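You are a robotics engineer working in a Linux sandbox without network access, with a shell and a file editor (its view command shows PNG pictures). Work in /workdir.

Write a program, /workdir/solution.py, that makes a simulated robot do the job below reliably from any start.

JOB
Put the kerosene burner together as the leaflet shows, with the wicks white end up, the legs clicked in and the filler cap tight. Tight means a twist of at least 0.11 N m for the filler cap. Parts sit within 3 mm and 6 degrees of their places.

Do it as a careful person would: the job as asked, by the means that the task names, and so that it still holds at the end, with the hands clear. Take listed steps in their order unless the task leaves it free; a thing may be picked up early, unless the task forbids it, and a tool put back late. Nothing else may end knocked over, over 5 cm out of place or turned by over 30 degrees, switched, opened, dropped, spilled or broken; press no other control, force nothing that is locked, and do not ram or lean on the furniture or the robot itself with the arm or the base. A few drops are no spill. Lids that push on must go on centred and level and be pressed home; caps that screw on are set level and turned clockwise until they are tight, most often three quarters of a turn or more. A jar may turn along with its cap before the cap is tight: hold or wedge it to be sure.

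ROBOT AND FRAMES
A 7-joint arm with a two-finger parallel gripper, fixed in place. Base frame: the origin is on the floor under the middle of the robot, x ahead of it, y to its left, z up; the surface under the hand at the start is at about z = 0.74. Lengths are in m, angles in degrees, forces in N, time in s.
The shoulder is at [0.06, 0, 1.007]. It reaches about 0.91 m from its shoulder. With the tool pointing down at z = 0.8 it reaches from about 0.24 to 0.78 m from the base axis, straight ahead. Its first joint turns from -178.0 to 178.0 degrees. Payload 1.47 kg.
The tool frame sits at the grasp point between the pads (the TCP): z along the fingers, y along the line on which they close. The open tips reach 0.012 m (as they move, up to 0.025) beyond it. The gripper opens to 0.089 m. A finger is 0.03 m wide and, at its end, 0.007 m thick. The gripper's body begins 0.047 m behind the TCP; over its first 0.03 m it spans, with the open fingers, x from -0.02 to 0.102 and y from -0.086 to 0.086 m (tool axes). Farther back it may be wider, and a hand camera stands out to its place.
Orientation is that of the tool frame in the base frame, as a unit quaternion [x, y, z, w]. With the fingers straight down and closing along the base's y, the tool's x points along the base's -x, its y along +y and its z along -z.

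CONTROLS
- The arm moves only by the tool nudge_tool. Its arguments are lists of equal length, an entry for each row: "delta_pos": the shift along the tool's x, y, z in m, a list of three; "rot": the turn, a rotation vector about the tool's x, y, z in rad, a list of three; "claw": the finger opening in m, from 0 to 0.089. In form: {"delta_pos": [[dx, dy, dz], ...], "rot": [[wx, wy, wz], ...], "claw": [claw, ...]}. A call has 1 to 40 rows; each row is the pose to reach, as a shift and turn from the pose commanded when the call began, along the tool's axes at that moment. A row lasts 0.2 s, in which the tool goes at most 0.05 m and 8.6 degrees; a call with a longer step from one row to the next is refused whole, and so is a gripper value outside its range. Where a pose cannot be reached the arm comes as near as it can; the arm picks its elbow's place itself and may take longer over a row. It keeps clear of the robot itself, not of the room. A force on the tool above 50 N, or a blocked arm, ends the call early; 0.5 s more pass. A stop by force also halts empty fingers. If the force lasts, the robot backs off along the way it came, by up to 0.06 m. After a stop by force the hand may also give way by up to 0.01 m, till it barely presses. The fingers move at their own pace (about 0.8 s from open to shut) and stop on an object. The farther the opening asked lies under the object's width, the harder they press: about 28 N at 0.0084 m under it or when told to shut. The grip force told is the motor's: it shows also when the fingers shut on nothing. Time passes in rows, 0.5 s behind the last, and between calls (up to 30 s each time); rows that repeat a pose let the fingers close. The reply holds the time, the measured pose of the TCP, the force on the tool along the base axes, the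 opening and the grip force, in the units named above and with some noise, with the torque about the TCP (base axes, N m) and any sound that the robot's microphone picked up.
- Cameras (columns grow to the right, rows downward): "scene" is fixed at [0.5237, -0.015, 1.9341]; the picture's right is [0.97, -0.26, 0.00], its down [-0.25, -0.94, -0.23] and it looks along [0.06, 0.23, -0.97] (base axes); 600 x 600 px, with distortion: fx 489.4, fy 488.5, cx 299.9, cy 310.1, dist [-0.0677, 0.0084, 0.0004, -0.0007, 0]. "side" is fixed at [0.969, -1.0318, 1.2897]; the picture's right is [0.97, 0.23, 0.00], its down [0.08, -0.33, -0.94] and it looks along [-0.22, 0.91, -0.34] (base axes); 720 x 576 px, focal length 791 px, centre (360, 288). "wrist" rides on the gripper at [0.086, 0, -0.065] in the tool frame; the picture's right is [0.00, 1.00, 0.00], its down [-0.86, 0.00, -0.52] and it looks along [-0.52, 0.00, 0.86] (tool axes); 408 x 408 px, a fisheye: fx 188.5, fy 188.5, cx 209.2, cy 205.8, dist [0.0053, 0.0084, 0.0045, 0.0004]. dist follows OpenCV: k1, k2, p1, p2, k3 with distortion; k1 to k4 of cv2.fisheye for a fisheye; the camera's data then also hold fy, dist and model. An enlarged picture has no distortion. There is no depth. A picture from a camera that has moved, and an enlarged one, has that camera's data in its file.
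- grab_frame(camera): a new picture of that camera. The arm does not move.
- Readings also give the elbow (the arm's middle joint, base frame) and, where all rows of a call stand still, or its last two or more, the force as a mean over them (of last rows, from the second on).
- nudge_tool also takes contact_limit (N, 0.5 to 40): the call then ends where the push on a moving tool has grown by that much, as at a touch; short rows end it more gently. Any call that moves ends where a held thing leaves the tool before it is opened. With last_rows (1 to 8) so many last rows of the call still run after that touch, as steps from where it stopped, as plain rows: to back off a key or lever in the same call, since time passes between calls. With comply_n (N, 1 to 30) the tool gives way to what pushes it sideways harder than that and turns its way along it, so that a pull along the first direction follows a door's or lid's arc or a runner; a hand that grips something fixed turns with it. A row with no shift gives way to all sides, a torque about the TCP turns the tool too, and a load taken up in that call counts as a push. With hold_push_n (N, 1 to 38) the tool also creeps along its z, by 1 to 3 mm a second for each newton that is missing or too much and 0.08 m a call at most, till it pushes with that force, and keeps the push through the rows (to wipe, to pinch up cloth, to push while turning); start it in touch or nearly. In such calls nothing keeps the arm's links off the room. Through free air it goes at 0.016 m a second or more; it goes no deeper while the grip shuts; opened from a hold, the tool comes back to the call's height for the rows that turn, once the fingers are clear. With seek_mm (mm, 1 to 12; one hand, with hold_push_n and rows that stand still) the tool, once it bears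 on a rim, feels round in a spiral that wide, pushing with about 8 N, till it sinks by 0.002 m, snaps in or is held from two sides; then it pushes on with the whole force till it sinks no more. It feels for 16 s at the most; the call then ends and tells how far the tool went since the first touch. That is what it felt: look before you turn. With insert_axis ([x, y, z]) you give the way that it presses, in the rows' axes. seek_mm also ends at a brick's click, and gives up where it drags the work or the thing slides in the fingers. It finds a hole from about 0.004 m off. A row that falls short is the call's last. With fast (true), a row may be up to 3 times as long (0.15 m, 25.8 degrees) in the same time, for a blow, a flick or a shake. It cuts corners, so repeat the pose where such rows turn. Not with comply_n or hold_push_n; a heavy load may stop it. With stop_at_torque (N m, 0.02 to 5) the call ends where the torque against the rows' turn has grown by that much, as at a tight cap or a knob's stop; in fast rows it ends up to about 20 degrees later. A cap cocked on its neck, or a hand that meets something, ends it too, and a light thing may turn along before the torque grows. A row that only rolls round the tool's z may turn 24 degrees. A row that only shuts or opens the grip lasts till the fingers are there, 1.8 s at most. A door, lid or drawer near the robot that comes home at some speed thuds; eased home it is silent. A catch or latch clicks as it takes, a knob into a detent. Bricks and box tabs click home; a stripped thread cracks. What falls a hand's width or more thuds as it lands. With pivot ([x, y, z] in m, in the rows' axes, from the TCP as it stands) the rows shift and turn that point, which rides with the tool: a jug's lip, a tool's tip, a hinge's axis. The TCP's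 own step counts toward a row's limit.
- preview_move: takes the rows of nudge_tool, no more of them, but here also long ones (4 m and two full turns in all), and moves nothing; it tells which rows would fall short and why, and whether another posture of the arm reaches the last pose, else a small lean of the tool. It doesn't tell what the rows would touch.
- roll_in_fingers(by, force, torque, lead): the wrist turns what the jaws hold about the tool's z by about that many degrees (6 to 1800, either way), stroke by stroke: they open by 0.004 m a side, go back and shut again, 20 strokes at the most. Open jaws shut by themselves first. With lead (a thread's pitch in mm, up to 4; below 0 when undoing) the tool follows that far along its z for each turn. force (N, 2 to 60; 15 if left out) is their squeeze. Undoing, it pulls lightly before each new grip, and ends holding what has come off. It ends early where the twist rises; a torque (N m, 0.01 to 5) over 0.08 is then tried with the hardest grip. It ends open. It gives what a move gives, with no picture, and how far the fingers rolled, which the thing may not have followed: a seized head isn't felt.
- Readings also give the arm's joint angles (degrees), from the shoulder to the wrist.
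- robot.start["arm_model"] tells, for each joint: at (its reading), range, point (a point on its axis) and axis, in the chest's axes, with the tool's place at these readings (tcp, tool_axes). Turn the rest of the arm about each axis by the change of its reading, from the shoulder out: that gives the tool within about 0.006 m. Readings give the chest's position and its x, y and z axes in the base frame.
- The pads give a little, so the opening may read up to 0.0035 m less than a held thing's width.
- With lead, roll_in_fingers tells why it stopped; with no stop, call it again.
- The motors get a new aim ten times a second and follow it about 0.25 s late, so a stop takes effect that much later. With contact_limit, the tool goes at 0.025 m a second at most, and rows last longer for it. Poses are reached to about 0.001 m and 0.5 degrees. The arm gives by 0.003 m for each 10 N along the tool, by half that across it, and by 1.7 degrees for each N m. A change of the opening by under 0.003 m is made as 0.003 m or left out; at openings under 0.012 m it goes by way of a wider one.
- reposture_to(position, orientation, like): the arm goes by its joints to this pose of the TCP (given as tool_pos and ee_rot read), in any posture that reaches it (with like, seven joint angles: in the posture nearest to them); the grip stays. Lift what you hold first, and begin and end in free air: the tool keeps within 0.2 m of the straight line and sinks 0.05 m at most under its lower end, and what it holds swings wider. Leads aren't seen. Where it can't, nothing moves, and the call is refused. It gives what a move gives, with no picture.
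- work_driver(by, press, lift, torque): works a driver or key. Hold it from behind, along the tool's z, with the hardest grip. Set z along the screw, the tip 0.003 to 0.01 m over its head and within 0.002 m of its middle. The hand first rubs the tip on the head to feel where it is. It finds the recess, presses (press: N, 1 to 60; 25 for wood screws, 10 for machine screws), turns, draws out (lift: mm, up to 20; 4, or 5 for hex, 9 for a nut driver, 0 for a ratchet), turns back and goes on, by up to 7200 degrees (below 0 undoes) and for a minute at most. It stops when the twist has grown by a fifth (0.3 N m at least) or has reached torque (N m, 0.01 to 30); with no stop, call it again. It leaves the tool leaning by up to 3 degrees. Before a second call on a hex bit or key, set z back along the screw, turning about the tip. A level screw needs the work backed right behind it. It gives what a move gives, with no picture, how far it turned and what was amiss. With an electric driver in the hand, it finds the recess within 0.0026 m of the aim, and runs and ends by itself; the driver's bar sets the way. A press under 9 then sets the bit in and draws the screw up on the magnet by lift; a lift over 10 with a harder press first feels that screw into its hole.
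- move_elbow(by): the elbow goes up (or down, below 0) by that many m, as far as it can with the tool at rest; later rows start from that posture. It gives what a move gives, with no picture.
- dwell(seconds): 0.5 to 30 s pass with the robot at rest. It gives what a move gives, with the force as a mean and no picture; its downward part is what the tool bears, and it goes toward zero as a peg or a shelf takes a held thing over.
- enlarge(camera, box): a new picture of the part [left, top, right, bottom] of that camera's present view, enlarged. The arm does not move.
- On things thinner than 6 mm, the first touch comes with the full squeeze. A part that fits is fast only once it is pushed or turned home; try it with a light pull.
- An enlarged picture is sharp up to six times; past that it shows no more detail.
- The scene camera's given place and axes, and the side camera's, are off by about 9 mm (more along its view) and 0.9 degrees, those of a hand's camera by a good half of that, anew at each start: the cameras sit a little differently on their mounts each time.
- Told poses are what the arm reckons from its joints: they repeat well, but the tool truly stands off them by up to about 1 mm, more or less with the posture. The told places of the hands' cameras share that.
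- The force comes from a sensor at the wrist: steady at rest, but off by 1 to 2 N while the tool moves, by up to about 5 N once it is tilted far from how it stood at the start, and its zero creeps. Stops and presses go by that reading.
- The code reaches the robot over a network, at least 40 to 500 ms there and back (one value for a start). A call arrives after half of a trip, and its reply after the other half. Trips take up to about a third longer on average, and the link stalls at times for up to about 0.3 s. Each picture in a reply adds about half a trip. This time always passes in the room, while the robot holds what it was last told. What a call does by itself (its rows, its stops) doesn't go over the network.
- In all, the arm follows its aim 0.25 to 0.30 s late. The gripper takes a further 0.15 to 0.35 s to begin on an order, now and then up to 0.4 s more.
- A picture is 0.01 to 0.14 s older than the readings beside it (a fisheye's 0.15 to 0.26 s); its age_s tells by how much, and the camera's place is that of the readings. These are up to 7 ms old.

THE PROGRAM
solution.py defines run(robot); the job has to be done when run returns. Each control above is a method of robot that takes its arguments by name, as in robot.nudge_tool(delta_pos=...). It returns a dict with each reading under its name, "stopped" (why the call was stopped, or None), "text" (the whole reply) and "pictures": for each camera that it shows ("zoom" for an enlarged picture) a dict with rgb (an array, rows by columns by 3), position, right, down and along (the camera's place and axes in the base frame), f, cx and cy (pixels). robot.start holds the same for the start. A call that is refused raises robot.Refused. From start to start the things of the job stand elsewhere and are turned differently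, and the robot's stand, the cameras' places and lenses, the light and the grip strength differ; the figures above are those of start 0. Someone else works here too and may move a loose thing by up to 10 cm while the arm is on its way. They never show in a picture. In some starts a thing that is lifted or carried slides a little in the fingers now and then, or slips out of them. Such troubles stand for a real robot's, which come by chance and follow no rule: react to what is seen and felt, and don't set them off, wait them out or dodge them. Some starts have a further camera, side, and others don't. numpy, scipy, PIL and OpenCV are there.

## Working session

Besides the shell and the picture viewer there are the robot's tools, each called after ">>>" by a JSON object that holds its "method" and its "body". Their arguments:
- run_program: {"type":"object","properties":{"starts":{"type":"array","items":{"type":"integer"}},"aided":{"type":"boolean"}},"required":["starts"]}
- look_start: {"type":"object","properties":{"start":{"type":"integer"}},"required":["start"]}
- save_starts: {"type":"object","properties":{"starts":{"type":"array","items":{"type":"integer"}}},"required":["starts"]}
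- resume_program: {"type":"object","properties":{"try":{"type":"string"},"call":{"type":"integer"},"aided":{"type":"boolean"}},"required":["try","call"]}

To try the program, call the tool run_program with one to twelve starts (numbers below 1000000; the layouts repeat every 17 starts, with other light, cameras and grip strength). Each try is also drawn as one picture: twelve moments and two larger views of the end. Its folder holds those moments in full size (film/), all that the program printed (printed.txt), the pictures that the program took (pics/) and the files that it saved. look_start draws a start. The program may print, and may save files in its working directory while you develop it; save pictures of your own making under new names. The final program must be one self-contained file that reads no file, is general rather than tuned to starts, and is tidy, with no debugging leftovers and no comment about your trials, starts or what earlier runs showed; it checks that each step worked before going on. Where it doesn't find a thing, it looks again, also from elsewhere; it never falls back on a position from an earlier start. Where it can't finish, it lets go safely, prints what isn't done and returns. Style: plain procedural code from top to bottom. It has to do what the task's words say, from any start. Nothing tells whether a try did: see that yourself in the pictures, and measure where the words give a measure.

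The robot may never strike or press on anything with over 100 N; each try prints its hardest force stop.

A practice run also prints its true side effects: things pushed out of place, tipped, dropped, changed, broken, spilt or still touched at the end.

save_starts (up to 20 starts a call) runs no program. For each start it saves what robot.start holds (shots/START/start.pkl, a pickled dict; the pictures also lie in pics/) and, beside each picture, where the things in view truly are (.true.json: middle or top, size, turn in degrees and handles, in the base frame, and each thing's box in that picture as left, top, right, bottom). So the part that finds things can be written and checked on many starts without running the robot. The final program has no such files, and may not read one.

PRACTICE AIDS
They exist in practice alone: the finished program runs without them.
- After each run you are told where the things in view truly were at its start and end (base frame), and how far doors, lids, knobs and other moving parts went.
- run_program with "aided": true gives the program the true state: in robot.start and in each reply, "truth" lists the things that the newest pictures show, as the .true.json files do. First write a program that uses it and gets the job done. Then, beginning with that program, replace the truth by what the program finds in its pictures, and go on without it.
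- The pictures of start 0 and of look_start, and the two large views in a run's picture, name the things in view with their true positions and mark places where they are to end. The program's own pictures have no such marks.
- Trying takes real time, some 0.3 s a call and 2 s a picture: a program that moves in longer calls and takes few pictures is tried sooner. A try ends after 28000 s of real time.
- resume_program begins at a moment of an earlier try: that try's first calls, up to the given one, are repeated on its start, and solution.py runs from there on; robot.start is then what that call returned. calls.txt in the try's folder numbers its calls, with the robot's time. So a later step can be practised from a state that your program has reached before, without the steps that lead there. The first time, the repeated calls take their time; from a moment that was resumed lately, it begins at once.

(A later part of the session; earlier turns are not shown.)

```bash
cd /workdir; cat src/d_motion.py src/e_plan.py
```

```text
# ---------------------------------------------------------------- the arm and the room

OPEN = 0.089
LEAST_SPARE = 0.008


def hand_axes(heading, lean=0.0):
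    """Fingers down and the camera's side towards heading; lean lifts that side."""
    return turn(heading * UP) @ np.diag([1.0, -1.0, -1.0]) @ turn((0, lean, 0))


def heading_of(tool):
    return np.arctan2(tool[0, 1], -tool[1, 1])


def swivel(tool):
    """The hand's heading against the arm's; the last joint takes it up."""
    return wrap(heading_of(tool) - bearing(tool[:3, 3]))


def wrist_of(tool):
    """The middle of the wrist joint in the tool frame, and the way from there to the shoulder."""
    way = tool[:3, :3].T @ (SHOULDER - tool[:3, 3]) + 0.2468 * UP
    offset = 0.076 * np.array([way[0], way[1], 0]) / np.hypot(way[0], way[1])
    return offset - 0.2468 * UP, way - offset


def spare(tool):
    """How much farther the arm could stretch."""
    return 0.649 - np.linalg.norm(wrist_of(tool)[1])


@lru_cache
def hand_points(opening):
    """Points all over the hand and its camera, in the tool frame."""
    points = []
    for low, high in [*hand_boxes(opening), np.array([(0.025, -0.02, -0.12), (0.104, 0.02, -0.05)])]:
        counts = (high - low) / (0.006 if high[2] > -0.03 else 0.011)
        grid = np.stack(np.meshgrid(*map(np.linspace, low, high, counts.astype(int) + 2)), axis=-1).reshape(-1, 3)
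        points.append(grid[((grid == low) | (grid == high)).any(axis=1)])
    return np.concatenate(points)


def body_points(tool, opening):
    """The hand and the wrist as balls: their middles and radii."""
    wrist, way = wrist_of(tool)
    side = np.cross(UP, wrist) / 0.076 * 0.04
    balls = np.array([-0.18 * UP, -0.24 * UP, wrist + side, wrist - side])
    hand = hand_points(round(opening, 3))
    return carry_points(tool, np.concatenate([hand, balls])), np.repeat([0, 0.05], [len(hand), len(balls)])


def fitted_things():
    return [('tank', S.tank)] + [(kind, S.tank @ seat) for kind, seat in S.fitted]


def things_but(part=None):
    return fitted_things() + [(thing.kind, thing.frame) for thing in S.loose if thing is not part]


def pillars(things):
    """Things as upright tubes (x, y, inner radius, outer radius, top), with the holders of wicks and legs."""
    rows = []
    for kind, frame in things:
        for x, y, inner, outer, low, high in SHAPES[kind].drums:
            ends = carry_points(frame, np.linspace((x, y, low), (x, y, high), 1 if tilt_of(frame) < 0.1 else 6)[::-1])
            if tilt_of(frame) < 0.1:
                rows.append((*ends[0, :2], inner, outer, frame[2, 3] + high))
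            else:
                rows += [(*end[:2], 0, outer, end[2] + outer * np.sin(tilt_of(frame))) for end in ends]
        if in_holder(kind, frame):
            rows.append((*frame[:2, 3], 0, 0.034, S.table + HOLDER_TOP))
    return np.array(rows)


def in_holder(kind, frame):
    return SHAPES[kind].foot > 0 and tilt_of(frame) < 0.3 and frame[2, 3] < S.table + HOLDER_TOP


def gaps(points, radii, tubes):
    """The least distance between the balls and each of the tubes."""
    low = points[:, 2] - radii < tubes[:, 4].max() + 0.03
    if not low.any():
        return np.full(len(tubes), 0.03)
    points, radii = points[low, None], radii[low, None]
    out = np.hypot(points[..., 0] - tubes[:, 0], points[..., 1] - tubes[:, 1])
    aside = np.maximum(out - tubes[:, 3], np.where(tubes[:, 2] > 0, tubes[:, 2] - out, -1))
    above = points[..., 2] - tubes[:, 4]
    gap = np.hypot(np.maximum(aside, 0), np.maximum(above, 0)) + np.minimum(np.maximum(aside, above), 0)
    return (gap - radii).min(axis=0)


def board_gap(points, radii=0.0):
    x, y, z = carry_points(inverse(S.board), points).T
    face = (z * BOARD_BACK - y * BOARD_TOP) / np.hypot(BOARD_BACK, BOARD_TOP)
    return (np.max([abs(x) - BOARD_HALF, face, z - BOARD_TOP], axis=0) - radii).min()


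def load_points(tool, load):
    """The hand's points and those of the load (kind, pose in the tool frame), if there is one."""
    points = carry_points(tool, hand_points(0.03))
    return points if load is None else np.concatenate([points, hull_points(load[0], tool @ load[1])])


def overhead(tool, load=None):
    """The same pose at the height at which hand and load pass over everything on the table."""
    tallest = max(S.table + 0.12, pillars(things_but())[:, 4].max())
    return raised(tool, tallest + 0.02 - load_points(tool, load)[:, 2].min())


def drawn_in(tool, load=None):
    """The pose drawn towards the shoulder till it is within reach and clear of the leaflet."""
    tool = tool.copy()
    while spare(tool) < LEAST_SPARE - 0.001 or board_gap(load_points(tool, load)) < 0.02:
        if np.linalg.norm(tool[:2, 3] - SHOULDER[:2]) < 0.3:
            break
        tool[:2, 3] -= polar(0.004, bearing(tool[:3, 3]))
    return tool


# ---------------------------------------------------------------- moving

def note(reply):
    S.reply = reply
    if 'heard' in reply['text']: say('HEARD', sound())  #DBG
    S.at = pose(reply['tool_pos'], Rotation.from_quat(reply['ee_rot']).as_matrix())


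def between(start, goal, share):
    change = turn_vector(start[:3, :3].T @ goal[:3, :3])
    return pose(start[:3, 3] + share * (goal[:3, 3] - start[:3, 3]), start[:3, :3] @ turn(share * change))


def line(start, goal, step=0.045, swing=8 * DEG):
    """Even rows from one pose to another."""
    change = inverse(start) @ goal
    count = int(max(np.linalg.norm(change[:3, 3]) / step, np.linalg.norm(turn_vector(change[:3, :3])) / swing)) + 1
    return [between(start, goal, (k + 1) / count) for k in range(count)]


def eased(count):
    return (1 - np.cos(np.linspace(0, np.pi, count + 1)[1:])) / 2


def glide(start, goal):
    """Rows from one pose to another that start and end gently."""
    return [between(start, goal, share) for share in eased(len(line(start, goal, 0.022, 5 * DEG)) + 1)]


def follow(path, claw=None, **options):
    """Takes the tool through the poses, one a row; tells whether it was stopped on the way."""
    S.claw = S.claw if claw is None else claw
    path = [row for start, goal in zip([S.aim] + path, path) for row in line(start, goal)]
    for first in range(0, len(path), 40):
        part = path[first:first + 40]
        rows = [inverse(S.aim) @ goal for goal in part]
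        note(S.robot.nudge_tool(delta_pos=[row[:3, 3].tolist() for row in rows],
                                rot=[turn_vector(row[:3, :3]).tolist() for row in rows],
                                claw=[float(S.claw)] * len(rows), **options))
        if S.reply['stopped']:
            way = [between(start, goal, share) for start, goal in zip([S.aim] + part, part)
                   for share in np.linspace(0, 1, 20)]
            S.aim = min(way, key=lambda point: np.linalg.norm((point - S.at)[:3] * (0.05, 0.05, 0.05, 1)))
            if np.linalg.norm(S.aim[:3, 3] - S.at[:3, 3]) > 0.004:
                S.aim = S.at.copy()
            if 'asked' not in S.reply['stopped']: say('STOPPED', S.reply['stopped'][:170])  #DBG
            return True
        S.aim = part[-1]
    return False


def move(goal, claw=None):
    """A straight move through free air that comes to rest."""
    return follow(glide(S.aim, goal) + [goal], claw)


def feel(goal, limit, step=0.004):
    """A slow straight move that ends at a touch; tells whether there was one."""
    return follow(line(S.aim, goal, step, 2 * DEG) + [goal], contact_limit=limit)


def set_fingers(opening):
    follow([S.aim] * 2, opening)


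def travel(goal, claw=None):
    """Up, round the shoulder over everything on the table, and down to the goal."""
    start, end = (max(tool, overhead(tool, S.load), key=lambda frame: frame[2, 3]) for tool in (S.aim, goal))
    if start is not S.aim and S.aim[2, 3] < start[2, 3] - 0.002:
        move(drawn_in(start, S.load) if spare(start) < LEAST_SPARE - 0.001 else start)
    first, last = (np.array([np.linalg.norm(tool[:2, 3] - SHOULDER[:2]), bearing(tool[:3, 3]), tool[2, 3],
                             swivel(tool), *turn_vector(hand_axes(heading_of(tool)).T @ tool[:3, :3])])
                   for tool in (S.aim, end))
    change = last - first
    count = max(np.linalg.norm(change[:3] * (1, max(first[0], last[0]), 1)) / 0.025,
                np.hypot(change[1] + change[3], np.linalg.norm(change[4:])) / (5 * DEG))
    path = []
    for share in eased(int(count) + 2):
        radius, angle, height, spin, *tilt = first + share * change
        place = SHOULDER[:2] + polar(radius, angle)
        path.append(drawn_in(pose((*place, height), hand_axes(angle + spin) @ turn(tilt)), S.load))
    return follow(path + glide(path[-1], goal) + [goal], claw)


def jump(goal):
    """Goes by the joints to a pose in free air, elbow up; this also sets the commanded pose anew."""
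    like = np.degrees([bearing(goal[:3, 3]), 0, 0, 80 * DEG, 0, 80 * DEG, -swivel(goal)])
    joints = S.reply['joint angles']
    if abs(joints[2]) < 30:
        like[1::2] = joints[1::2]
    try:
        note(S.robot.reposture_to(position=goal[:3, 3].tolist(), like=like.tolist(),
                                  orientation=Rotation.from_matrix(goal[:3, :3]).as_quat().tolist()))
    except S.robot.Refused as refusal:  #DBG
        say('refused', refusal)  #DBG
        return False  #DBG
    except S.robot.Refused:
        return False
    S.aim = S.at.copy() if S.reply['stopped'] else goal
    return not S.reply['stopped']


def look(points):
    """An enlarged view from the hand camera that takes in the points."""
    lens = S.robot.start['pictures']['wrist']
    local = carry_points(inverse(S.at @ S.camera @ S.mount), points)
    flat = np.clip(local[:, :2] / np.maximum(local[:, 2:], 0.02), -1.3, 1.3)
    half = max(np.ptp(flat, axis=0).max() / 2, 0.19)
    corners = (flat.max(axis=0) + flat.min(axis=0)) / 2 + half * np.array([(-1, -1), (1, -1), (1, 1), (-1, 1)])
    slope = np.linalg.norm(corners, axis=1, keepdims=True) + 1e-9
    u, v = ((lens['cx'], lens['cy']) + lens['f'] * corners * np.arctan(slope) / slope).T
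    box = np.clip([u[0] + u[3], v[0] + v[1], u[1] + u[2], v[2] + v[3]], 0, 2 * len(lens['rgb'])) / 2
    reply = S.robot.enlarge(camera='wrist', box=[int(edge) for edge in box])
    keep_shot(reply)  #DBG
    return view_of(reply['pictures']['zoom'], S.at, S.reply['finger_gap'])


# ---------------------------------------------------------------- choosing a grip
# width: what the fingers read on the part; depth: how far below its top the finger tips go;
# wide, release: how much wider they open to take it and to let it go; wall: radius at which a wall is pinched;
# entry, seat: the height of its foot over the tank's as it meets its place, and when it is home

def handling(width, depth, wide, release, entry, seat, wall=0.0):
    return Bag(width=width, depth=depth, wide=wide, release=release, entry=entry, seat=seat, wall=wall)


HANDLING = {
    'cap': handling(0.0304, 0.011, 0.016, 0.009, 0.078, 0.0715),
    'wick': handling(0.012, 0.021, 0.014, 0.008, 0.090, 0.066),
    'inner': handling(0.048, 0.025, 0.018, 0.010, 0.097, 0.090),
    'outer': handling(0.0052, 0.022, 0.017, 0.008, 0.090, 0.084, wall=0.0447),
    'spreader': handling(0.014, 0.011, 0.018, 0.010, 0.160, 0.154),
    'jacket': handling(0.0044, 0.0125, 0.018, 0.009, 0.084, 0.078, wall=0.0575),
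    'leg': handling(0.0148, 0.040, 0.016, 0.011, 0.075, 0.062),
    'ring': handling(0.006, 0.018, 0.016, 0.011, 0.197, 0.1853),
}
SPINS = np.arange(0, 360, 7.5) * DEG


def hold_at(cost, point, heading, lean, width, shift=0.0):
    """A hold whose finger tips' edge runs through a point of the part, shift behind the middle of that edge."""
    axes = hand_axes(heading, lean)
    return Bag(cost=cost, width=width, tool=pose(point + axes @ (shift, 0, -tip_depth(width)), axes))


def ring_holds(cost, lean):
    """By a fin, or else across the plate between two fins."""
    grip, corner, found = HANDLING['ring'], 0.0155 * np.sin(lean), []
    for radius, extra in ((0.058, 0), (0.07, 1.5)):
        point = np.array([*polar(radius, FINS[0]), SHAPES['ring'].height - grip.depth + corner])
        found += [hold_at(cost + extra + other, point, FINS[0] + side, lean, grip.width)
                  for side, other in ((np.pi, 0), (0, 0.5))]
    fins = pillars([('ring', pose())])[1:]
    for angle in FINS[0] + np.arange(20, 101, 10) * DEG:
        for side in (90 * DEG, -90 * DEG):
            hold = hold_at(cost + 2, np.array([*polar(0.0924, angle), 0.002 + corner]), angle + side, lean, 0.039)
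            points = carry_points(hold.tool, hand_points(0.039 + grip.wide))
            if gaps(points, np.zeros(len(points)), fins).min() > 0.004:
                found.append(hold)
    return found


@lru_cache
def holds(kind):
    """The ways to hold a part, with the tool's pose in the part's frame, cheapest first."""
    grip, found = HANDLING[kind], []
    height = SHAPES[kind].height - grip.depth
    for lean in np.arange(0, 56, 5) * DEG:
        cost, shift = lean / (10 * DEG), grip.depth * np.sin(lean) / 2
        if kind == 'ring':
            found += ring_holds(cost, lean)
        elif grip.wall:
            corner = 0.0155 * np.sin(lean) * (kind == 'jacket')
            found += [hold_at(cost + 400 * corner, np.array([0, side, height + corner]), 0, lean, grip.width)
                      for side in (grip.wall, -grip.wall)]
        else:
            shift = min(0.013, lean * 0.03) if kind in ('cap', 'spreader') else shift
            found.append(hold_at(cost, height * UP, 0, lean, grip.width, shift))
    return sorted(found, key=lambda hold: hold.cost)


def spun(kind, frame):
    """The poses that are the same as this one to a part."""
    return [frame @ upright(0, 0, 0, spin) for spin in (np.radians([0, 120, 240]) if kind == 'ring' else SPINS)]


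def reach_cost(tools):
    """How awkward the poses are for the arm."""
    slack, twist = min(map(spare, tools)), max(abs(swivel(tool)) for tool in tools)
    if slack < LEAST_SPARE or twist > 160 * DEG:
        return np.inf
    return (twist / (120 * DEG)) ** 2 + max(0, 0.025 - slack) / 0.012


def crowding_cost(tool, opening, tubes):
    """How near the hand comes to other things; over 30 where it would touch one."""
    points, radii = body_points(tool, opening)
    if (points[:, 2] - radii).min() < S.table + 0.001:
        return np.inf
    gap = np.append(gaps(points, radii, tubes), board_gap(points, radii) - 0.015)
    return (np.maximum(0, 1 - gap / 0.012) ** 2).sum() * 4 + 30 * (gap.min() < 0)


def best_spin(kind, frame, hold, opening, things, lift, bound=np.inf):
    """The cheapest (cost, pose of the part) for the hand to be at a part with this hold, and to lift it."""
    options = [(reach_cost([part @ hold, raised(part @ hold, lift)]), part) for part in spun(kind, frame)]
    tubes, best = pillars(things), (np.inf, None)
    for cost, part in sorted(options, key=lambda pair: pair[0]):
        if cost >= min(bound, best[0]):
            break
        eye = Bag(frame=raised(part @ hold, 0.03) @ S.camera, tool=None)
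        cost += crowding_cost(part @ hold, opening, tubes)
        cost += 2 * hidden(carry_points(part, circle(SHAPES[kind].radius, 6, z=0.02)), eye, things).mean()
        if cost < best[0]:
            best = cost, part
    return best


def plan_seat(kind, seat, hold, width, bound=np.inf):
    """The cheapest (cost, seat turned about its axis) for a part that is held in this way."""
    tool = S.tank @ seat @ hold
    lift = overhead(tool, (kind, inverse(hold)))[2, 3] - tool[2, 3]
    cost, end = best_spin(kind, S.tank @ seat, hold, width + HANDLING[kind].release, things_but(), lift, bound)
    return cost, seat if end is None else inverse(S.tank) @ end


def plan(part, seat):
    """The cheapest way to take a part and to set it on its seat, or None."""
    best, least, kind = None, 30, part.kind
    for hold in holds(kind):
        if hold.cost >= least:
            break
        taking, start = best_spin(kind, part.frame, hold.tool, hold.width + HANDLING[kind].wide,
                                  things_but(part), 0.05, least - hold.cost)
        if hold.cost + taking < least:
            putting, end = plan_seat(kind, seat, hold.tool, hold.width, least - hold.cost - taking)
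            if hold.cost + taking + putting < least:
                best, least = Bag(hold=hold, start=start, seat=end), hold.cost + taking + putting
    return best


def seats():
    """The parts and their poses on the tank, in the leaflet's order."""
    sockets = sorted(SOCKETS, key=lambda xy: -np.linalg.norm(carry_points(S.tank, (*xy, 0)) - SHOULDER))
    places = ([('cap', NECK)] + [('wick', hole) for hole in HOLES]
              + [(kind, (0, 0)) for kind in ('inner', 'outer', 'spreader', 'jacket')]
              + [('leg', socket) for socket in sockets] + [('ring', (0, 0))])
    return [(kind, upright(*place, HANDLING[kind].seat)) for kind, place in places]
```

```bash
cd /workdir; cat src/f_find.py src/g_steps.py src/z_debug.py
```

```text
# ---------------------------------------------------------------- finding things

SURE = 0.48  # the share of a thing's edges that must agree with a picture


def table_middle():
    camera = S.robot.start['pictures']['scene']
    return camera['position'] + camera['along'] * (TABLE_HEIGHT - camera['position'][2]) / camera['along'][2]


def park(side):
    """Takes the arm out of the scene camera's view, to the easier (0) or the other (1) side of the table."""
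    if S.tank is not None:
        move(drawn_in(max(S.aim, overhead(S.aim), key=lambda tool: tool[2, 3])))
    middle = bearing(table_middle())
    angles = sorted([middle + 80 * DEG, middle - 80 * DEG], key=abs)
    for angle in angles[side:] + angles[:side] + [middle]:
        if jump(pose((*(SHOULDER[:2] + polar(0.32, angle)), TABLE_HEIGHT + 0.36), hand_axes(angle))):
            return


def missing():
    """How many parts of each kind are not on the burner yet."""
    return {kind: count - [other for other, _ in S.fitted].count(kind) for kind, count in COUNTS.items()}


def survey(side=0):
    """Takes the rough places of the tank, the leaflet and the loose parts from the scene camera."""
    park(side)
    size = len(S.robot.start['pictures']['scene']['rgb'])
    tile = size // 2 + 10
    tiles = [S.robot.enlarge(camera='scene', box=[x, y, x + tile, y + tile])['pictures']['zoom']
             for x in (0, size - tile) for y in (0, size - tile)]
    view = view_of(stitch(tiles))
    tank, board, things = read_overview(view, table_middle(), missing())
    if tank is None:
        return False
    S.tank, S.board = S.scene_error @ tank, S.scene_error @ board
    S.loose = [Bag(kind=kind, frame=S.scene_error @ frame) for kind, frame in things]
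    say('survey', [(t.kind, t.frame[:2, 3].round(3).tolist()) for t in S.loose], 'tank', S.tank[:2, 3].round(3))  #DBG
    return True


def around(middle, radius, height=0.0):
    return np.concatenate([circle(radius, 12, *middle[:2], S.table + z) for z in (0, height)])


def learn_camera():
    """Looks at the tank from several sides to find both it and the hand camera exactly."""
    rough, first, views, tanks = S.tank, None, [], []
    stances = [(0, 0, 0.21), (-40, 0, 0.15), (-150, -20, 0.19), (-90, 0, 0.16), (0, 30, 0.2), (60, -25, 0.19),
               (110, 0, 0.16)]
    for spin, lean, height in stances * 2:
        axes = hand_axes(bearing(S.tank[:3, 3]) + spin * DEG, lean * DEG)
        goal = drawn_in(pose((*(S.tank[:2, 3] - 0.02 * axes[:2, 0]), S.table + height), axes))
        if first is None:
            jump(goal)
        travel(goal, OPEN)
        for radius in (0.125, 0.22) if views else (0.2,):
            view = look(around(S.tank[:3, 3], radius, 0.06))
            S.hand_tint = table_tint(view)[:2] if S.hand_tint is None else S.hand_tint
            yaws = yaw_of(S.tank) + np.arange(-9, 10, 3) * DEG * (1 if radius < 0.21 else 4)
            frame = scan(view, SHAPES['tank'], S.tank[:3, 3], radius - 0.08, yaws=yaws)[0][1]
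            frame, support = fit(view, 'tank', frame, freedom=(0.01, 0.01, 0.01, 0.02, 0.02, 0.2), reach=0.006)
            record('cal', view, [('tank', frame)], support)  #DBG
            if support > 0.55:
                break
        else:
            continue
        first = frame if first is None else first
        if views and apart(frame, S.tank) > 0.03:
            views, tanks = [], []
        views.append(view)
        tanks.append(frame)
        S.tank = upright(*frame[:2, 3], S.table, yaw_of(frame))
        if len(views) == len(stances):
            break
    if len(views) < 4:
        return False
    mount, tank, supports = calibrate(views, tanks)
    say('mount', (mount[:3, 3] * 1e3).round(1), tank[:3, 3].round(4), np.round(supports, 2))  #DBG
    if np.median(supports) < 0.6:
        return False
    S.mount, S.tank, S.table = mount, tank, tank[2, 3]
    error = (tank if apart(tank, first) < 0.02 else first)[:2, 3] - rough[:2, 3]
    S.scene_error = pose((*error, 0)) @ S.scene_error
    for frame in [S.board] + [thing.frame for thing in S.loose]:
        frame[:3, 3] += (*error, S.table - rough[2, 3])
    return True


def floor_of(kind):
    """The height under which a standing part is hidden in its holder."""
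    return S.table + HOLDER_TOP - 0.001 if SHAPES[kind].foot else 0.0


def open_ground(view):
    """The pixels that show neither the fingers, nor the tank, nor the leaflet."""
    free = 1 - silhouette(view, hull_points('tank', S.tank))
    for low, high in hand_boxes(view.opening)[:-1]:
        corners = np.stack(np.meshgrid(*zip(low, high)), axis=-1).reshape(-1, 3)
        free &= 1 - silhouette(view, carry_points(view.tool, corners))
    return free


def find_standing(view, kind, middle, span, count):
    """Up to count poses at which a hand camera's view shows a part of this kind standing on the table."""
    others = [(other, frame) for other, frame in things_but() if other != kind or frame[2, 3] > S.table + 0.03]
    found = []
    for score, frame in scan(view, SHAPES[kind], middle, span, count + 2, open_ground(view)):
        if score > 0.35 * SHAPES[kind].enough and apart(frame, S.tank) > 0.11 + SHAPES[kind].radius:
            found.append(locate(view, kind, frame, NEARBY, others, floor=floor_of(kind), doubt=0))
    say('  find', kind, [round(float(support), 2) for _, support in found], quiet=True)  #DBG
    frames = []
    for frame, support in sorted(found, key=lambda pair: -pair[1]):
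        if support > SURE and all(apart(frame, other) > 0.025 for other in frames):
            frames.append(upright(*frame[:2, 3], S.table + SHAPES[kind].foot, yaw_of(frame)))
    return frames[:count]


def look_around(part):
    """Renews the places of the loose parts near this one; gives those of its own kind that were seen."""
    middle = part.frame[:3, 3]
    view = look(around(middle, 0.11 + SHAPES[part.kind].radius / 2, SHAPES[part.kind].height))
    seen = []
    for kind, count in missing().items():
        old = [thing for thing in S.loose if thing.kind == kind]
        if any(apart(thing.frame, part.frame) < 0.22 for thing in old):
            centre = middle if kind == part.kind else np.mean([thing.frame[:3, 3] for thing in old], axis=0)
            new = [Bag(kind=kind, frame=frame) for frame in find_standing(view, kind, centre, 0.15, count)]
            kept = [thing for thing in old if all(apart(thing.frame, other.frame) > 0.02 for other in new)]
            S.loose = [thing for thing in S.loose if thing.kind != kind] + (new + kept)[:count]
            seen += new
    record('wide ' + part.kind, view, [(thing.kind, thing.frame) for thing in seen])  #DBG
    return [thing for thing in seen if thing.kind == part.kind]


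def look_closely(part):
    """Measures a loose part from just above; tells whether it is still there."""
    view = look(hull_points(part.kind, part.frame))
    frame, support = locate(view, part.kind, part.frame, NEARBY, things_but(part), floor=floor_of(part.kind))
    record('near ' + part.kind, view, [(part.kind, frame)], support, (frame - part.frame)[:3, 3] * 1e3)  #DBG
    if support > 0.4:
        part.frame = upright(*frame[:2, 3], part.frame[2, 3], yaw_of(frame))
    return support > 0.3


def find_tank(view, others=()):
    """Renews the tank's place from a view; tells whether the view shows it."""
    others = [*things_but()[1:], *others]
    changes = lattice(*[np.arange(-9, 9.1, 1) / 1000] * 2, 0, 0, 0, np.arange(-6, 6.1, 1.5) * DEG)
    frame, support = fit(view, 'tank', S.tank, others, (0.002, 0.002, 0.0003, 0.001, 0.001, 0.02))
    if support < 0.7:
        frame, support = locate(view, 'tank', frame, changes, others)
    if support < SURE:
        yaws = yaw_of(S.tank) + np.arange(-45, 46, 3) * DEG
        rough = scan(view, SHAPES['tank'], S.tank[:3, 3], 0.12, yaws=yaws)[0][1]
        frame, support = locate(view, 'tank', rough, changes, others)
    S.note = f'tank {support:.2f} {((frame - S.tank)[:2, 3] * 1e3).round(1)} {wrap(yaw_of(frame) - yaw_of(S.tank)) / DEG:.1f}'  #DBG
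    if support > SURE:
        S.tank = upright(*frame[:2, 3], S.table, yaw_of(frame))
    return support > SURE


def measure_load(view):
    """Renews how the part sits in the fingers; gives the share of its edges that agree."""
    kind, grip = S.load
    frame = S.at @ grip
    basis = upright(*carry_points(S.at, (tip_depth(view.opening) - 0.008) * UP), heading_of(S.at))
    slides = np.arange(-HANDLING[kind].depth, 0.001, 0.0006)
    if SHAPES[kind].radius < 0.02:
        changes, freedom = lattice(0, 0, slides, 0, 0, 0), (0.0001, 0.0001, 0.0003, 0.001, 0.001, 1e-4)
    else:
        changes = lattice(0, 0, slides, np.arange(-3, 3.1, 1) * DEG, np.arange(-8, 8.1, 1) * DEG, 0)
        freedom = (0.0007, 0.0005, 0.002, 0.01, 0.01, 0.02 if kind == 'ring' else 1e-4)
    best, support = locate(view, kind, frame, changes, things_but(), freedom, basis, doubt=0.1)
    change = inverse(basis) @ best @ inverse(frame) @ basis  #DBG
    S.note += f' load {support:.2f} {(change[:3, 3] * 1e3).round(1)} {(turn_vector(change[:3, :3]) / DEG).round(1)}'  #DBG
    if support > 0.4:
        S.load = kind, inverse(S.at) @ best
    return support


# ---------------------------------------------------------------- taking and setting down

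def holding(width):
    return abs(S.reply['finger_gap'] - width) < max(0.0025, 0.15 * width)


def nearest_loose(kind, to):
    return min((thing for thing in S.loose if thing.kind == kind), default=None,
               key=lambda thing: np.linalg.norm(thing.frame[:2, 3] - to[:2]))


def hover(tool, part):
    """The pose with the finger tips a little above the part."""
    lowest = carry_points(tool, hand_points(0.03))[:, 2].min()
    return raised(tool, part.frame[2, 3] + SHAPES[part.kind].height + 0.012 - lowest)


def grasp(part, way):
    """Looks closely at a loose part, grips it and lifts it out; tells whether it is in the fingers."""
    kind, hold = part.kind, way.hold
    spin = inverse(part.frame) @ way.start
    wide = hold.width + HANDLING[kind].wide
    if travel(hover(way.start @ hold.tool, part), min(OPEN, wide + 0.012)) or not look_closely(part):
        return False
    tool = part.frame @ spin @ hold.tool
    move(hover(tool, part), wide)
    if feel(tool, 4) and S.at[2, 3] > tool[2, 3] + 0.003:
        say('touched', kind, (S.at[2, 3] - tool[2, 3]) * 1e3)  #DBG
        move(hover(tool, part))
        return False
    before = S.at
    set_fingers(0)
    if not holding(hold.width):
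        say('bad gap', kind, S.reply['finger_gap'])  #DBG
        set_fingers(wide)
        move(hover(tool, part))
        return False
    grip = inverse(before) @ part.frame @ spin
    grip[1, 3] = inverse(hold.tool)[1, 3]
    S.load = kind, grip
    S.taken = S.load  #DBG
    S.loose = [thing for thing in S.loose if thing is not part]
    say('gripped', kind, str(S.reply['finger_gap']), S.reply['finger_force'], f'lean {np.arccos(-hold.tool[2, 2]) / DEG:.0f}')  #DBG
    follow(line(S.aim, raised(S.aim, 0.02), 0.005) + glide(raised(S.aim, 0.02), raised(S.aim, 0.05)))
    return True


def take(kind, seat):
    """Finds a part of this kind and lifts it; gives the way in which it is held."""
    place = SHOULDER
    for attempt in range(8):
        part = nearest_loose(kind, place)
        way = part and plan(part, seat)
        if way:
            above = drawn_in(overhead(way.start @ way.hold.tool))
            travel(above, OPEN)
            jump(above)
            seen = look_around(part)
            if seen:
                expected, part = part, min(seen, key=lambda thing: apart(thing.frame, part.frame))
                place, way = part.frame[:3, 3], plan(part, seat)
                if apart(part.frame, expected.frame) > 0.03:
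                    say('moved', kind, apart(part.frame, expected.frame))  #DBG
                    continue
                if way and grasp(part, way):
                    return way
                if way:
                    continue
        say('lost', kind, part is not None, way is not None)  #DBG
        survey(attempt % 2)
    raise RuntimeError(f'could not take the {NAMES[kind]}')


def tool_for(seat, height):
    """The tool pose that holds the load upright over its seat, with its foot at this height over the tank's."""
    return raised(S.tank @ seat, height - seat[2, 3]) @ inverse(S.load[1])


def foot_height():
    return (S.at @ S.load[1])[2, 3] - S.table


def sight(seat, wide):
    """Measures the tank and the load in one view."""
    kind = S.load[0]
    load = S.at @ S.load[1]
    points = hull_points(kind, load)
    if wide:
        points = np.concatenate([points, around(S.tank[:3, 3], 0.115, 0.06)])
    else:
        points = np.concatenate([points, around(S.tank[:3, 3], 0.065, 0.09)[12:],
                                 around((S.tank @ seat)[:3, 3], 0.025, HANDLING[kind].entry)[12:]])
    view = look(points)
    found = find_tank(view, [(kind, load)])
    support = measure_load(view)
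    record(('high ' if wide else 'low ') + kind, view, [(kind, S.at @ S.load[1]), ('tank', S.tank)], S.note)  #DBG
    return found, support


def insert(seat, width):
    """Carries the load over the tank and lowers it on to its seat; tells whether it is home."""
    kind = S.load[0]
    grip = HANDLING[kind]
    travel(drawn_in(overhead(tool_for(seat, grip.entry), S.load), S.load))
    if not holding(width):
        return False
    sight(seat, True)
    move(tool_for(seat, grip.entry + 0.012))
    for attempt in range(7):
        if not holding(width):
            return False
        sight(seat, False)
        offset = pose((*polar(0.002 * (attempt > 1), attempt * 72 * DEG), 0))
        move(offset @ tool_for(seat, grip.entry + 0.004))
        touched = feel(offset @ tool_for(seat, grip.seat - 0.010), 5, 0.0025)
        short = foot_height() - grip.seat
        say('insert', kind, touched, f'short {short * 1e3:.1f}', S.reply['wrist_force'], str(S.reply['finger_gap']))  #DBG
        if touched and short < (grip.entry - grip.seat) / 2:
            return True
        move(tool_for(seat, grip.entry + 0.012))
    raise RuntimeError(f'the {NAMES[kind]} does not go on to its place')


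def let_go(kind, width):
    set_fingers(width + HANDLING[kind].release)
    S.load = None


def on_seat(kind, seat):
    """Rises from a part that was let go and looks whether it sits on its seat."""
    follow(line(S.aim, raised(S.aim, 0.02), 0.006))
    move(hover(S.aim, Bag(kind=kind, frame=S.tank @ seat)))
    follow([S.aim] * 2, min(OPEN, S.claw + 0.03))
    frame = S.tank @ seat
    view = look(hull_points(kind, frame))
    found, support = fit(view, kind, frame, things_but(), (0.001, 0.001, 0.002, 0.02, 0.02, 0.01),
                         floor=S.table + HANDLING[kind].entry if SHAPES[kind].foot else 0.0)
    record('seat ' + kind, view, [(kind, found)], support, (found - frame)[:3, 3] * 1e3, tilt_of(found) / DEG)  #DBG
    return True


# ---------------------------------------------------------------- the cap and the legs

def twist():
    return float(S.reply['torque'][2])


def tighten_cap(seat):
    """Turns the cap clockwise, a quarter turn at a time, until it resists."""
    grip, stroke, lead = HANDLING['cap'], 90 * DEG, 0.003
    opening = grip.width + grip.release
    tubes = pillars(things_but())
    options = []
    for hold in holds('cap')[:6]:
        for part in spun('cap', S.tank @ seat):
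            tools = [part @ upright(0, 0, -0.005, -share * stroke) @ hold.tool for share in (0, 0.5, 1)]
            cost = hold.cost + reach_cost(tools + [raised(tool, 0.035) for tool in tools])
            if cost < 4:
                options.append((cost + max(crowding_cost(tool, opening, tubes) for tool in tools), part, hold))
    _, start, hold = min(options, key=lambda option: option[0])

    def at(angle, sunk):
        return start @ upright(0, 0, -sunk, -angle) @ hold.tool

    move(raised(S.aim, 0.025))
    travel(raised(at(0, 0), 0.025), opening)
    feel(at(0, 0), 4)
    sunk = 0.0
    for count in range(14):
        rest = twist()
        set_fingers(0)
        if not holding(grip.width):
            return False
        sinks = np.linspace(0, lead / 4, 24)[1:]
        stopped = follow([at(sink / lead * 2 * np.pi, min(sunk + sink, 0.0056)) for sink in sinks], stop_at_torque=0.16)
        say('stroke', count, stopped, f'{wrap(heading_of(at(0, 0)) - heading_of(S.at)) / DEG:.0f}', round(twist() - rest, 2), S.reply['wrist_force'], S.reply['torque'], sound())  #DBG
        done = wrap(heading_of(at(0, 0)) - heading_of(S.aim))
        sunk = min(sunk + lead * done / (2 * np.pi), 0.0056)
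        if stopped:
            twists = []
            while len(twists) < 10 and max(twists, default=0) < 0.22:
                done += 2.5 * DEG
                follow([at(done, sunk)] * 3)
                twists.append(twist() - rest)
            say('twists', np.round(twists, 2), sound())  #DBG
            set_fingers(opening)
            return max(twists) > 0.14
        set_fingers(opening)
        follow([at(angle, sunk) for angle in np.linspace(done, 0, 13)[1:]] + [at(0, sunk)])
    return False


def sound():
    return [row for row in S.reply['text'].split('\n') if row.startswith('heard')]


def click_leg(seat):
    """Pushes the leg that stands in its socket home."""
    for limit in (18, 22):
        feel(raised(S.aim, -0.022), limit, 0.002)
        say('push', limit, f'short {(foot_height() - HANDLING["leg"].seat) * 1e3:.1f}', S.reply['wrist_force'], sound())  #DBG
        if any('snap' in row for row in sound()):
            return True
    return False


# ---------------------------------------------------------------- the job

def put_on(kind, seat):
    for _ in range(4):
        way = take(kind, seat)
        if not insert(way.seat, way.hold.width):
            say('DROPPED', kind, S.reply['finger_gap'], sound())  #DBG
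            look(around(S.at[:3, 3], 0.3))  #DBG
            S.load = None
            survey()
            continue
        if kind == 'leg':
            click_leg(seat)
        let_go(kind, way.hold.width)
        if kind == 'cap':
            if not tighten_cap(seat):
                raise RuntimeError('the filler cap does not get tight')
            seat = upright(*NECK, 0.066)
        if on_seat(kind, seat):
            S.fitted.append((kind, seat))
            return
    raise RuntimeError(f'could not put the {NAMES[kind]} on')


def run(robot):
    vars(S).update(robot=robot, mount=np.eye(4), scene_error=np.eye(4), table=TABLE_HEIGHT, hand_tint=None,
                   tank=None, board=None, loose=[], fitted=[], load=None, claw=OPEN)
    note(robot.start)
    S.aim = S.at.copy()
    S.camera = inverse(S.at) @ view_of(robot.start['pictures']['wrist']).told
    try:
        if not any(survey(attempt % 2) and learn_camera() for attempt in range(3)):
            raise RuntimeError('could not find the kerosene tank')
        for kind, seat in seats():
            put_on(kind, seat)
    except RuntimeError as trouble:
        print('Not done:', trouble)
    except Exception:  #DBG
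        import traceback  #DBG
        print(traceback.format_exc()[-1200:])  #DBG
    park(0)
    finish_log()  #DBG


LOG, LINES = [], []
np.set_printoptions(precision=3, suppress=True, linewidth=200)


def say(*words, quiet=False):
    text = ' '.join(f'{w:.2f}' if isinstance(w, float) else str(w.round(1)) if isinstance(w, np.ndarray) and abs(w).max() > 1.5 else str(w) for w in words)
    LINES.append(f"[{S.reply.get('time_s', 0):.0f}] {text}" if hasattr(S, 'reply') else text)


def keep_shot(reply):
    S.shot = reply


def record(tag, view, items, *words):
    pic = dict(S.shot['pictures']['zoom'])
    pic['rgb'] = cv2.imencode('.png', pic['rgb'])[1]
    LOG.append(dict(tag=tag, pic=pic, tool=view.tool, gap=view.opening, items=items, mount=S.mount, table=S.table, tint=S.hand_tint,
                    tank=S.tank, board=S.board, fitted=list(S.fitted), loose=[(t.kind, t.frame) for t in S.loose], load=S.load,
                    truth=S.shot.get('truth'), taken=getattr(S, 'taken', None), aim=S.aim, q=S.reply['joint angles'], time=S.reply['time_s']))
    say(f'#{len(LOG) - 1}', tag, *words)


def finish_log():
    pickle.dump(LOG, open('log.pkl', 'wb'))
    open('log.txt', 'w').write('\n'.join(LINES) + '\n')
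    print('fitted', len(S.fitted), 'time', S.reply['time_s'])
```

```bash
cd /workdir; cat show.py; cat t_load.py
```

```text
from dev import *
import sys
def load(run):
    L=pickle.load(open(f'runs/{run}/log.pkl','rb'))
    return L
def restore(l):
    S.mount,S.table,S.hand_tint,S.tank,S.board,S.fitted,S.load=l['mount'],l['table'],l['tint'],l['tank'],l['board'],list(l['fitted']),l['load']
    S.loose=[Bag(kind=k,frame=T) for k,T in l['loose']];S.at=l['tool'];S.aim=l['aim'];S.reply={}
    S.camera=pose((.086,0,-.065),np.array([[0,1,0],[-.856,0,-.517],[-.517,0,.856]]).T)
    return view_of(dict(l['pic'],rgb=cv2.imdecode(l['pic']['rgb'],1)),l['tool'],l['gap'])
if __name__=='__main__':
    ims=[];bare=False
    for a in sys.argv[1:]:
        if a=='raw':bare=not bare;continue
        if 'start' in a:L=load(a);continue
        l=L[int(a)];v=restore(l);ims.append(draw(v,[] if bare else l['items'],[t for t in things_but() if t[0]!='tank' or all(k!='tank' for k,_ in l['items'])] if l['tag']!='cal' and l['tag'][:4] not in('wide','near') else [],k=1.5,text=a+' '+l['tag']))
    mont(ims,'v/a.png',3 if len(ims)!=4 else 2,612 if len(ims)<7 else 500)
from show import *
NM={v:k for k,v in KIND.items()}
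def true_of(l,kind,T):
    c=carry_points(T,(0,0,SHAPES[kind].height/2));o=[t for t in l['truth'] or [] if t['name']==NM[kind]]
    if not o:return None
    t=min(o,key=lambda t:np.linalg.norm(np.array(t['centre'])-c));return t,np.array(t['centre'])-c
if __name__=='__main__':
  for run in sys.argv[1:]:
    L=load(run);print(run)
    for i,l in enumerate(L):
        if l['tag'].split()[0] in('high','low'):
            k,T=l['items'][0];r=true_of(l,k,T)
            if r is None:print(i,'none');continue
            t,e=r;e=turn(-heading_of(l['tool'])*UP)@e
            if abs(e).max()>.0018 or abs(t['tilt']-tilt_of(T)/DEG)>1.2 or t['tilt']>1:print(' ',i,l['tag'],(e*1e3).round(1),'tilt',t['tilt'],round(tilt_of(T)/DEG,1))
```

```bash
cd /workdir; grep -v "  find" runs/011_start6/log.txt | cut -c1-200 | grep -v "wide \|near \|cal \|stroke" | head -150
```

```text
[3] survey [('spreader', [0.456, -0.649]), ('cap', [0.424, -0.535]), ('ring', [0.656, -0.485]), ('jacket', [0.614, 0.224]), ('outer', [0.728, 0.059]), ('inner', [0.479, 0.266]), ('leg', [0.473, -0.398
[46] mount [ -1.9   0.2 -10. ] [ 0.637 -0.173  0.74 ] [0.89 0.91 0.81 0.9  0.93 0.73 0.73]
[68] gripped cap 0.0301 27.70 lean 5
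[79] #10 high cap tank 0.86 [ 0.2 -0.3] -0.0 load 0.61 [ 0.  -0.   0.9] [-0. -0.  0.]
[81] #11 low cap tank 0.83 [-0.1 -0.1] 0.1 load 0.58 [ 0. -0. -0.] [-0.  0.  0.]
[85] insert cap True short 1.3 [2.5, 0.7, 0.4] 0.0301
[197] twists [0.15 0.12 0.13 0.15 0.39] []
[204] #12 seat cap 0.71 [ 0.116 -1.012 -1.047] 0.49
[224] gripped wick 0.0122 27.70 lean 0
[233] #15 high wick tank 0.93 [-0.1 -0.2] -0.5 load 0.47 [-0. -0. -0.] [-0.  0. -0.]
[235] #16 low wick tank 0.94 [ 0.2 -0.2] -0.0 load 0.51 [ 0. -0. -0.] [-0. -0. -0.]
[240] insert wick True short 0.1 [0.1, 0.7, 0.7] 0.0122
[247] #17 seat wick 0.85 [-0.109  0.063  0.241] 0.15
[267] gripped wick 0.0122 28.10 lean 0
[276] #20 high wick tank 0.93 [-0.1  0.3] -0.0 load 0.41 [-0.  -0.   0.1] [-0.  0.  0.]
[278] #21 low wick tank 0.98 [-0.3  0. ] 0.0 load 0.50 [-0.  -0.   0.1] [-0.  0.  0.]
[284] insert wick True short 0.3 [0.4, 0.4, 0.8] 0.0122
[290] #22 seat wick 0.83 [-0.091 -0.466 -0.147] 0.29
[311] gripped wick 0.0115 28.10 lean 0
[321] #25 high wick tank 0.92 [-0.2 -0.2] 0.0 load 0.71 [-0.  -0.  -1.7] [-0. -0. -0.]
[323] #26 low wick tank 0.97 [0.3 0. ] -0.0 load 0.75 [ 0. -0.  0.] [ 0. -0. -0.]
[327] insert wick True short 19.1 [0.2, 0.7, 0.5] 0.0115
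[328] #27 low wick tank 0.96 [-0.   0.1] 0.0 load 0.91 [-0.  -0.   0.1] [ 0. -0. -0.]
[334] insert wick True short -1.7 [0.7, 0.9, 0.7] 0.0115
[340] #28 seat wick 0.87 [-0.261  0.031 -0.406] 0.21
[363] gripped wick 0.0122 28.10 lean 0
[372] #31 high wick tank 0.92 [-0.2 -0.5] 0.0 load 0.45 [  0.   -0.  -10.8] [-0. -0. -0.]
[374] #32 low wick tank 0.91 [0.2 0.4] -0.0 load 0.59 [ 0.  -0.  -0.1] [-0.  0. -0.]
[380] insert wick False short -10.2 [0.8, 1.2, 0.0] 0.0122
[382] #33 low wick tank 0.92 [0. 0.] 0.0 load 0.49 [ 0. -0. -0.] [-0.  0. -0.]
[388] insert wick False short -10.5 [1.1, 1.3, 0.2] 0.0122
[390] #34 low wick tank 0.91 [ 0. -0.] -0.0 load 0.53 [ 0.  0. -0.] [-0.  0.  0.]
[396] insert wick False short -9.9 [2.7, 0.8, 1.1] 0.0122
[398] #35 low wick tank 0.91 [-0.  -0.1] -0.0 load 0.53 [-0. -0. -0.] [-0.  0. -0.]
[404] insert wick False short -10.2 [1.5, 2.9, 1.4] 0.0122
[406] #36 low wick tank 0.90 [-0.2 -0.2] -0.0 load 0.51 [ 0. -0.  0.] [-0. -0. -0.]
[410] insert wick True short 11.7 [-0.1, 0.6, 0.4] 0.0122
[416] #37 seat wick 0.89 [-0.122  0.287 -0.384] 0.21
[438] gripped wick 0.0122 27.80 lean 0
[447] #40 high wick tank 0.91 [ 0.  -0.1] 0.0 load 0.45 [-0. -0.  0.] [-0.  0. -0.]
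[449] #41 low wick tank 0.94 [ 0.1 -0.1] 0.0 load 0.49 [-0.  -0.   0.1] [ 0. -0. -0.]
[454] insert wick True short -0.1 [0.4, 0.2, 0.7] 0.0122
[460] #42 seat wick 0.85 [-0.214 -0.249 -0.136] 0.36
[482] gripped wick 0.0115 27.80 lean 0
[491] #45 high wick tank 0.91 [0. 0.] -0.1 load 0.75 [ 0.  -0.  -1.8] [-0. -0.  0.]
[494] #46 low wick tank 0.96 [-0.   0.1] -0.0 load 0.50 [-0.  -0.   0.1] [-0. -0.  0.]
[497] insert wick True short 18.2 [0.0, 1.2, 0.3] 0.0115
[499] #47 low wick tank 0.96 [0.1 0.1] 0.0 load 0.72 [ 0.  -0.1 -0. ] [-0. -0.  0.]
[504] insert wick True short -2.1 [0.3, 1.1, 1.0] 0.0115
[511] #48 seat wick 0.87 [-0.21   0.084 -0.471] 0.20
[530] gripped inner 0.0515 27.40 lean 0
[541] #51 high inner tank 0.91 [-0.  -0.3] 0.0 load 0.62 [ 0.5 -0.8 -0.5] [-0.6 -0.3  0. ]
[544] #52 low inner tank 0.95 [-0.   0.2] -0.0 load 0.77 [ 0.5 -0.1  1.3] [0.5 0.4 0. ]
[548] insert inner True short 1.1 [0.3, -0.2, 0.6] 0.0515
[554] #53 seat inner 0.75 [ 0.248 -0.679  1.07 ] 0.27
[575] gripped outer 0.0051 27.20 lean 0
[584] #56 high outer tank 0.87 [ 0.1 -0.1] 0.0 load 0.65 [-0.2 -0.9 -0.9] [-0.9  0.3 -0. ]
[586] #57 low outer tank 0.88 [0.2 0. ] -0.0 load 0.64 [-0.3 -0.1 -0.3] [-0.2 -0.4 -0. ]
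[590] insert outer True short -1.1 [0.3, 0.4, 1.1] 0.0051
[597] #58 seat outer 0.80 [-0.15  -0.854 -1.219] 0.18
[617] gripped spreader 0.0134 28.10 lean 20
[628] #61 high spreader tank 0.86 [-0.1 -0.2] 0.0 load 0.89 [-0.4 -1.1 -0.8] [-0.4 -0.   0. ]
[630] #62 low spreader tank 0.94 [-0.1  0.2] 0.0 load 0.86 [-0.1 -0.2 -0.4] [-0.  -0.1  0. ]
[634] insert spreader True short -1.1 [1.4, -0.1, 1.2] 0.0134
[641] #63 seat spreader 0.84 [ 0.487 -0.029 -0.63 ] 0.10
[661] gripped jacket 0.0045 26.40 lean 0
[671] #66 high jacket tank 0.91 [-0.3 -0. ] 0.1 load 0.84 [-0.2 -0.6  0.2] [-0.3  0.1  0. ]
[674] #67 low jacket tank 0.86 [0.  0.3] -0.1 load 0.82 [0.2 0.1 0.1] [-0.3 -0.  -0. ]
[678] insert jacket True short 0.2 [0.9, 0.0, 0.5] 0.0045
[684] #68 seat jacket 0.79 [ 0.343 -0.148  0.25 ] 0.14
[701] gripped leg 0.0147 28.00 lean 10
[710] #71 high leg tank 0.90 [ 0.1 -0.8] -0.0 load 0.55 [-0.  -0.  -0.9] [-0.  0.  0.]
[712] #72 low leg tank 0.86 [-0.2  0.4] 0.0 load 0.44 [ -0.    0.  -20.2] [-0.  0. -0.]
[717] insert leg False short -9.9 [1.1, 0.0, 0.2] 0.0147
[719] #73 low leg tank 0.85 [ 0.  -0.1] 0.0 load 0.43 [-0.   0.   0.1] [ 0.  0. -0.]
[724] insert leg False short -10.2 [0.9, -0.2, 0.1] 0.0147
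[726] #74 low leg tank 0.86 [ 0.1 -0. ] 0.0 load 0.55 [  0.    0.  -25.6] [-0. -0. -0.]
[731] insert leg False short -10.3 [1.1, -0.2, 0.3] 0.0147
[732] #75 low leg tank 0.82 [-0.1  0.1] 0.0 load 0.38 [-0. -0.  0.] [0. 0. 0.]
[737] insert leg False short -10.4 [1.1, -0.2, 0.3] 0.0147
[739] #76 low leg tank 0.83 [0.1 0.2] -0.0 load 0.44 [ 0. -0. -0.] [-0. -0.  0.]
[744] insert leg False short -10.0 [1.0, -0.3, 0.0] 0.0147
[746] #77 low leg tank 0.81 [-0.  -0.1] -0.0 load 0.37 [ 0.  -0.  -0.1] [ 0. -0.  0.]
[750] insert leg False short -10.2 [0.8, -0.5, 0.1] 0.0147
[752] #78 low leg tank 0.82 [-0.  0.] -0.0 load 0.42 [-0. -0.  0.] [-0.  0.  0.]
[757] insert leg False short -10.7 [1.0, -0.4, 0.0] 0.0147
```

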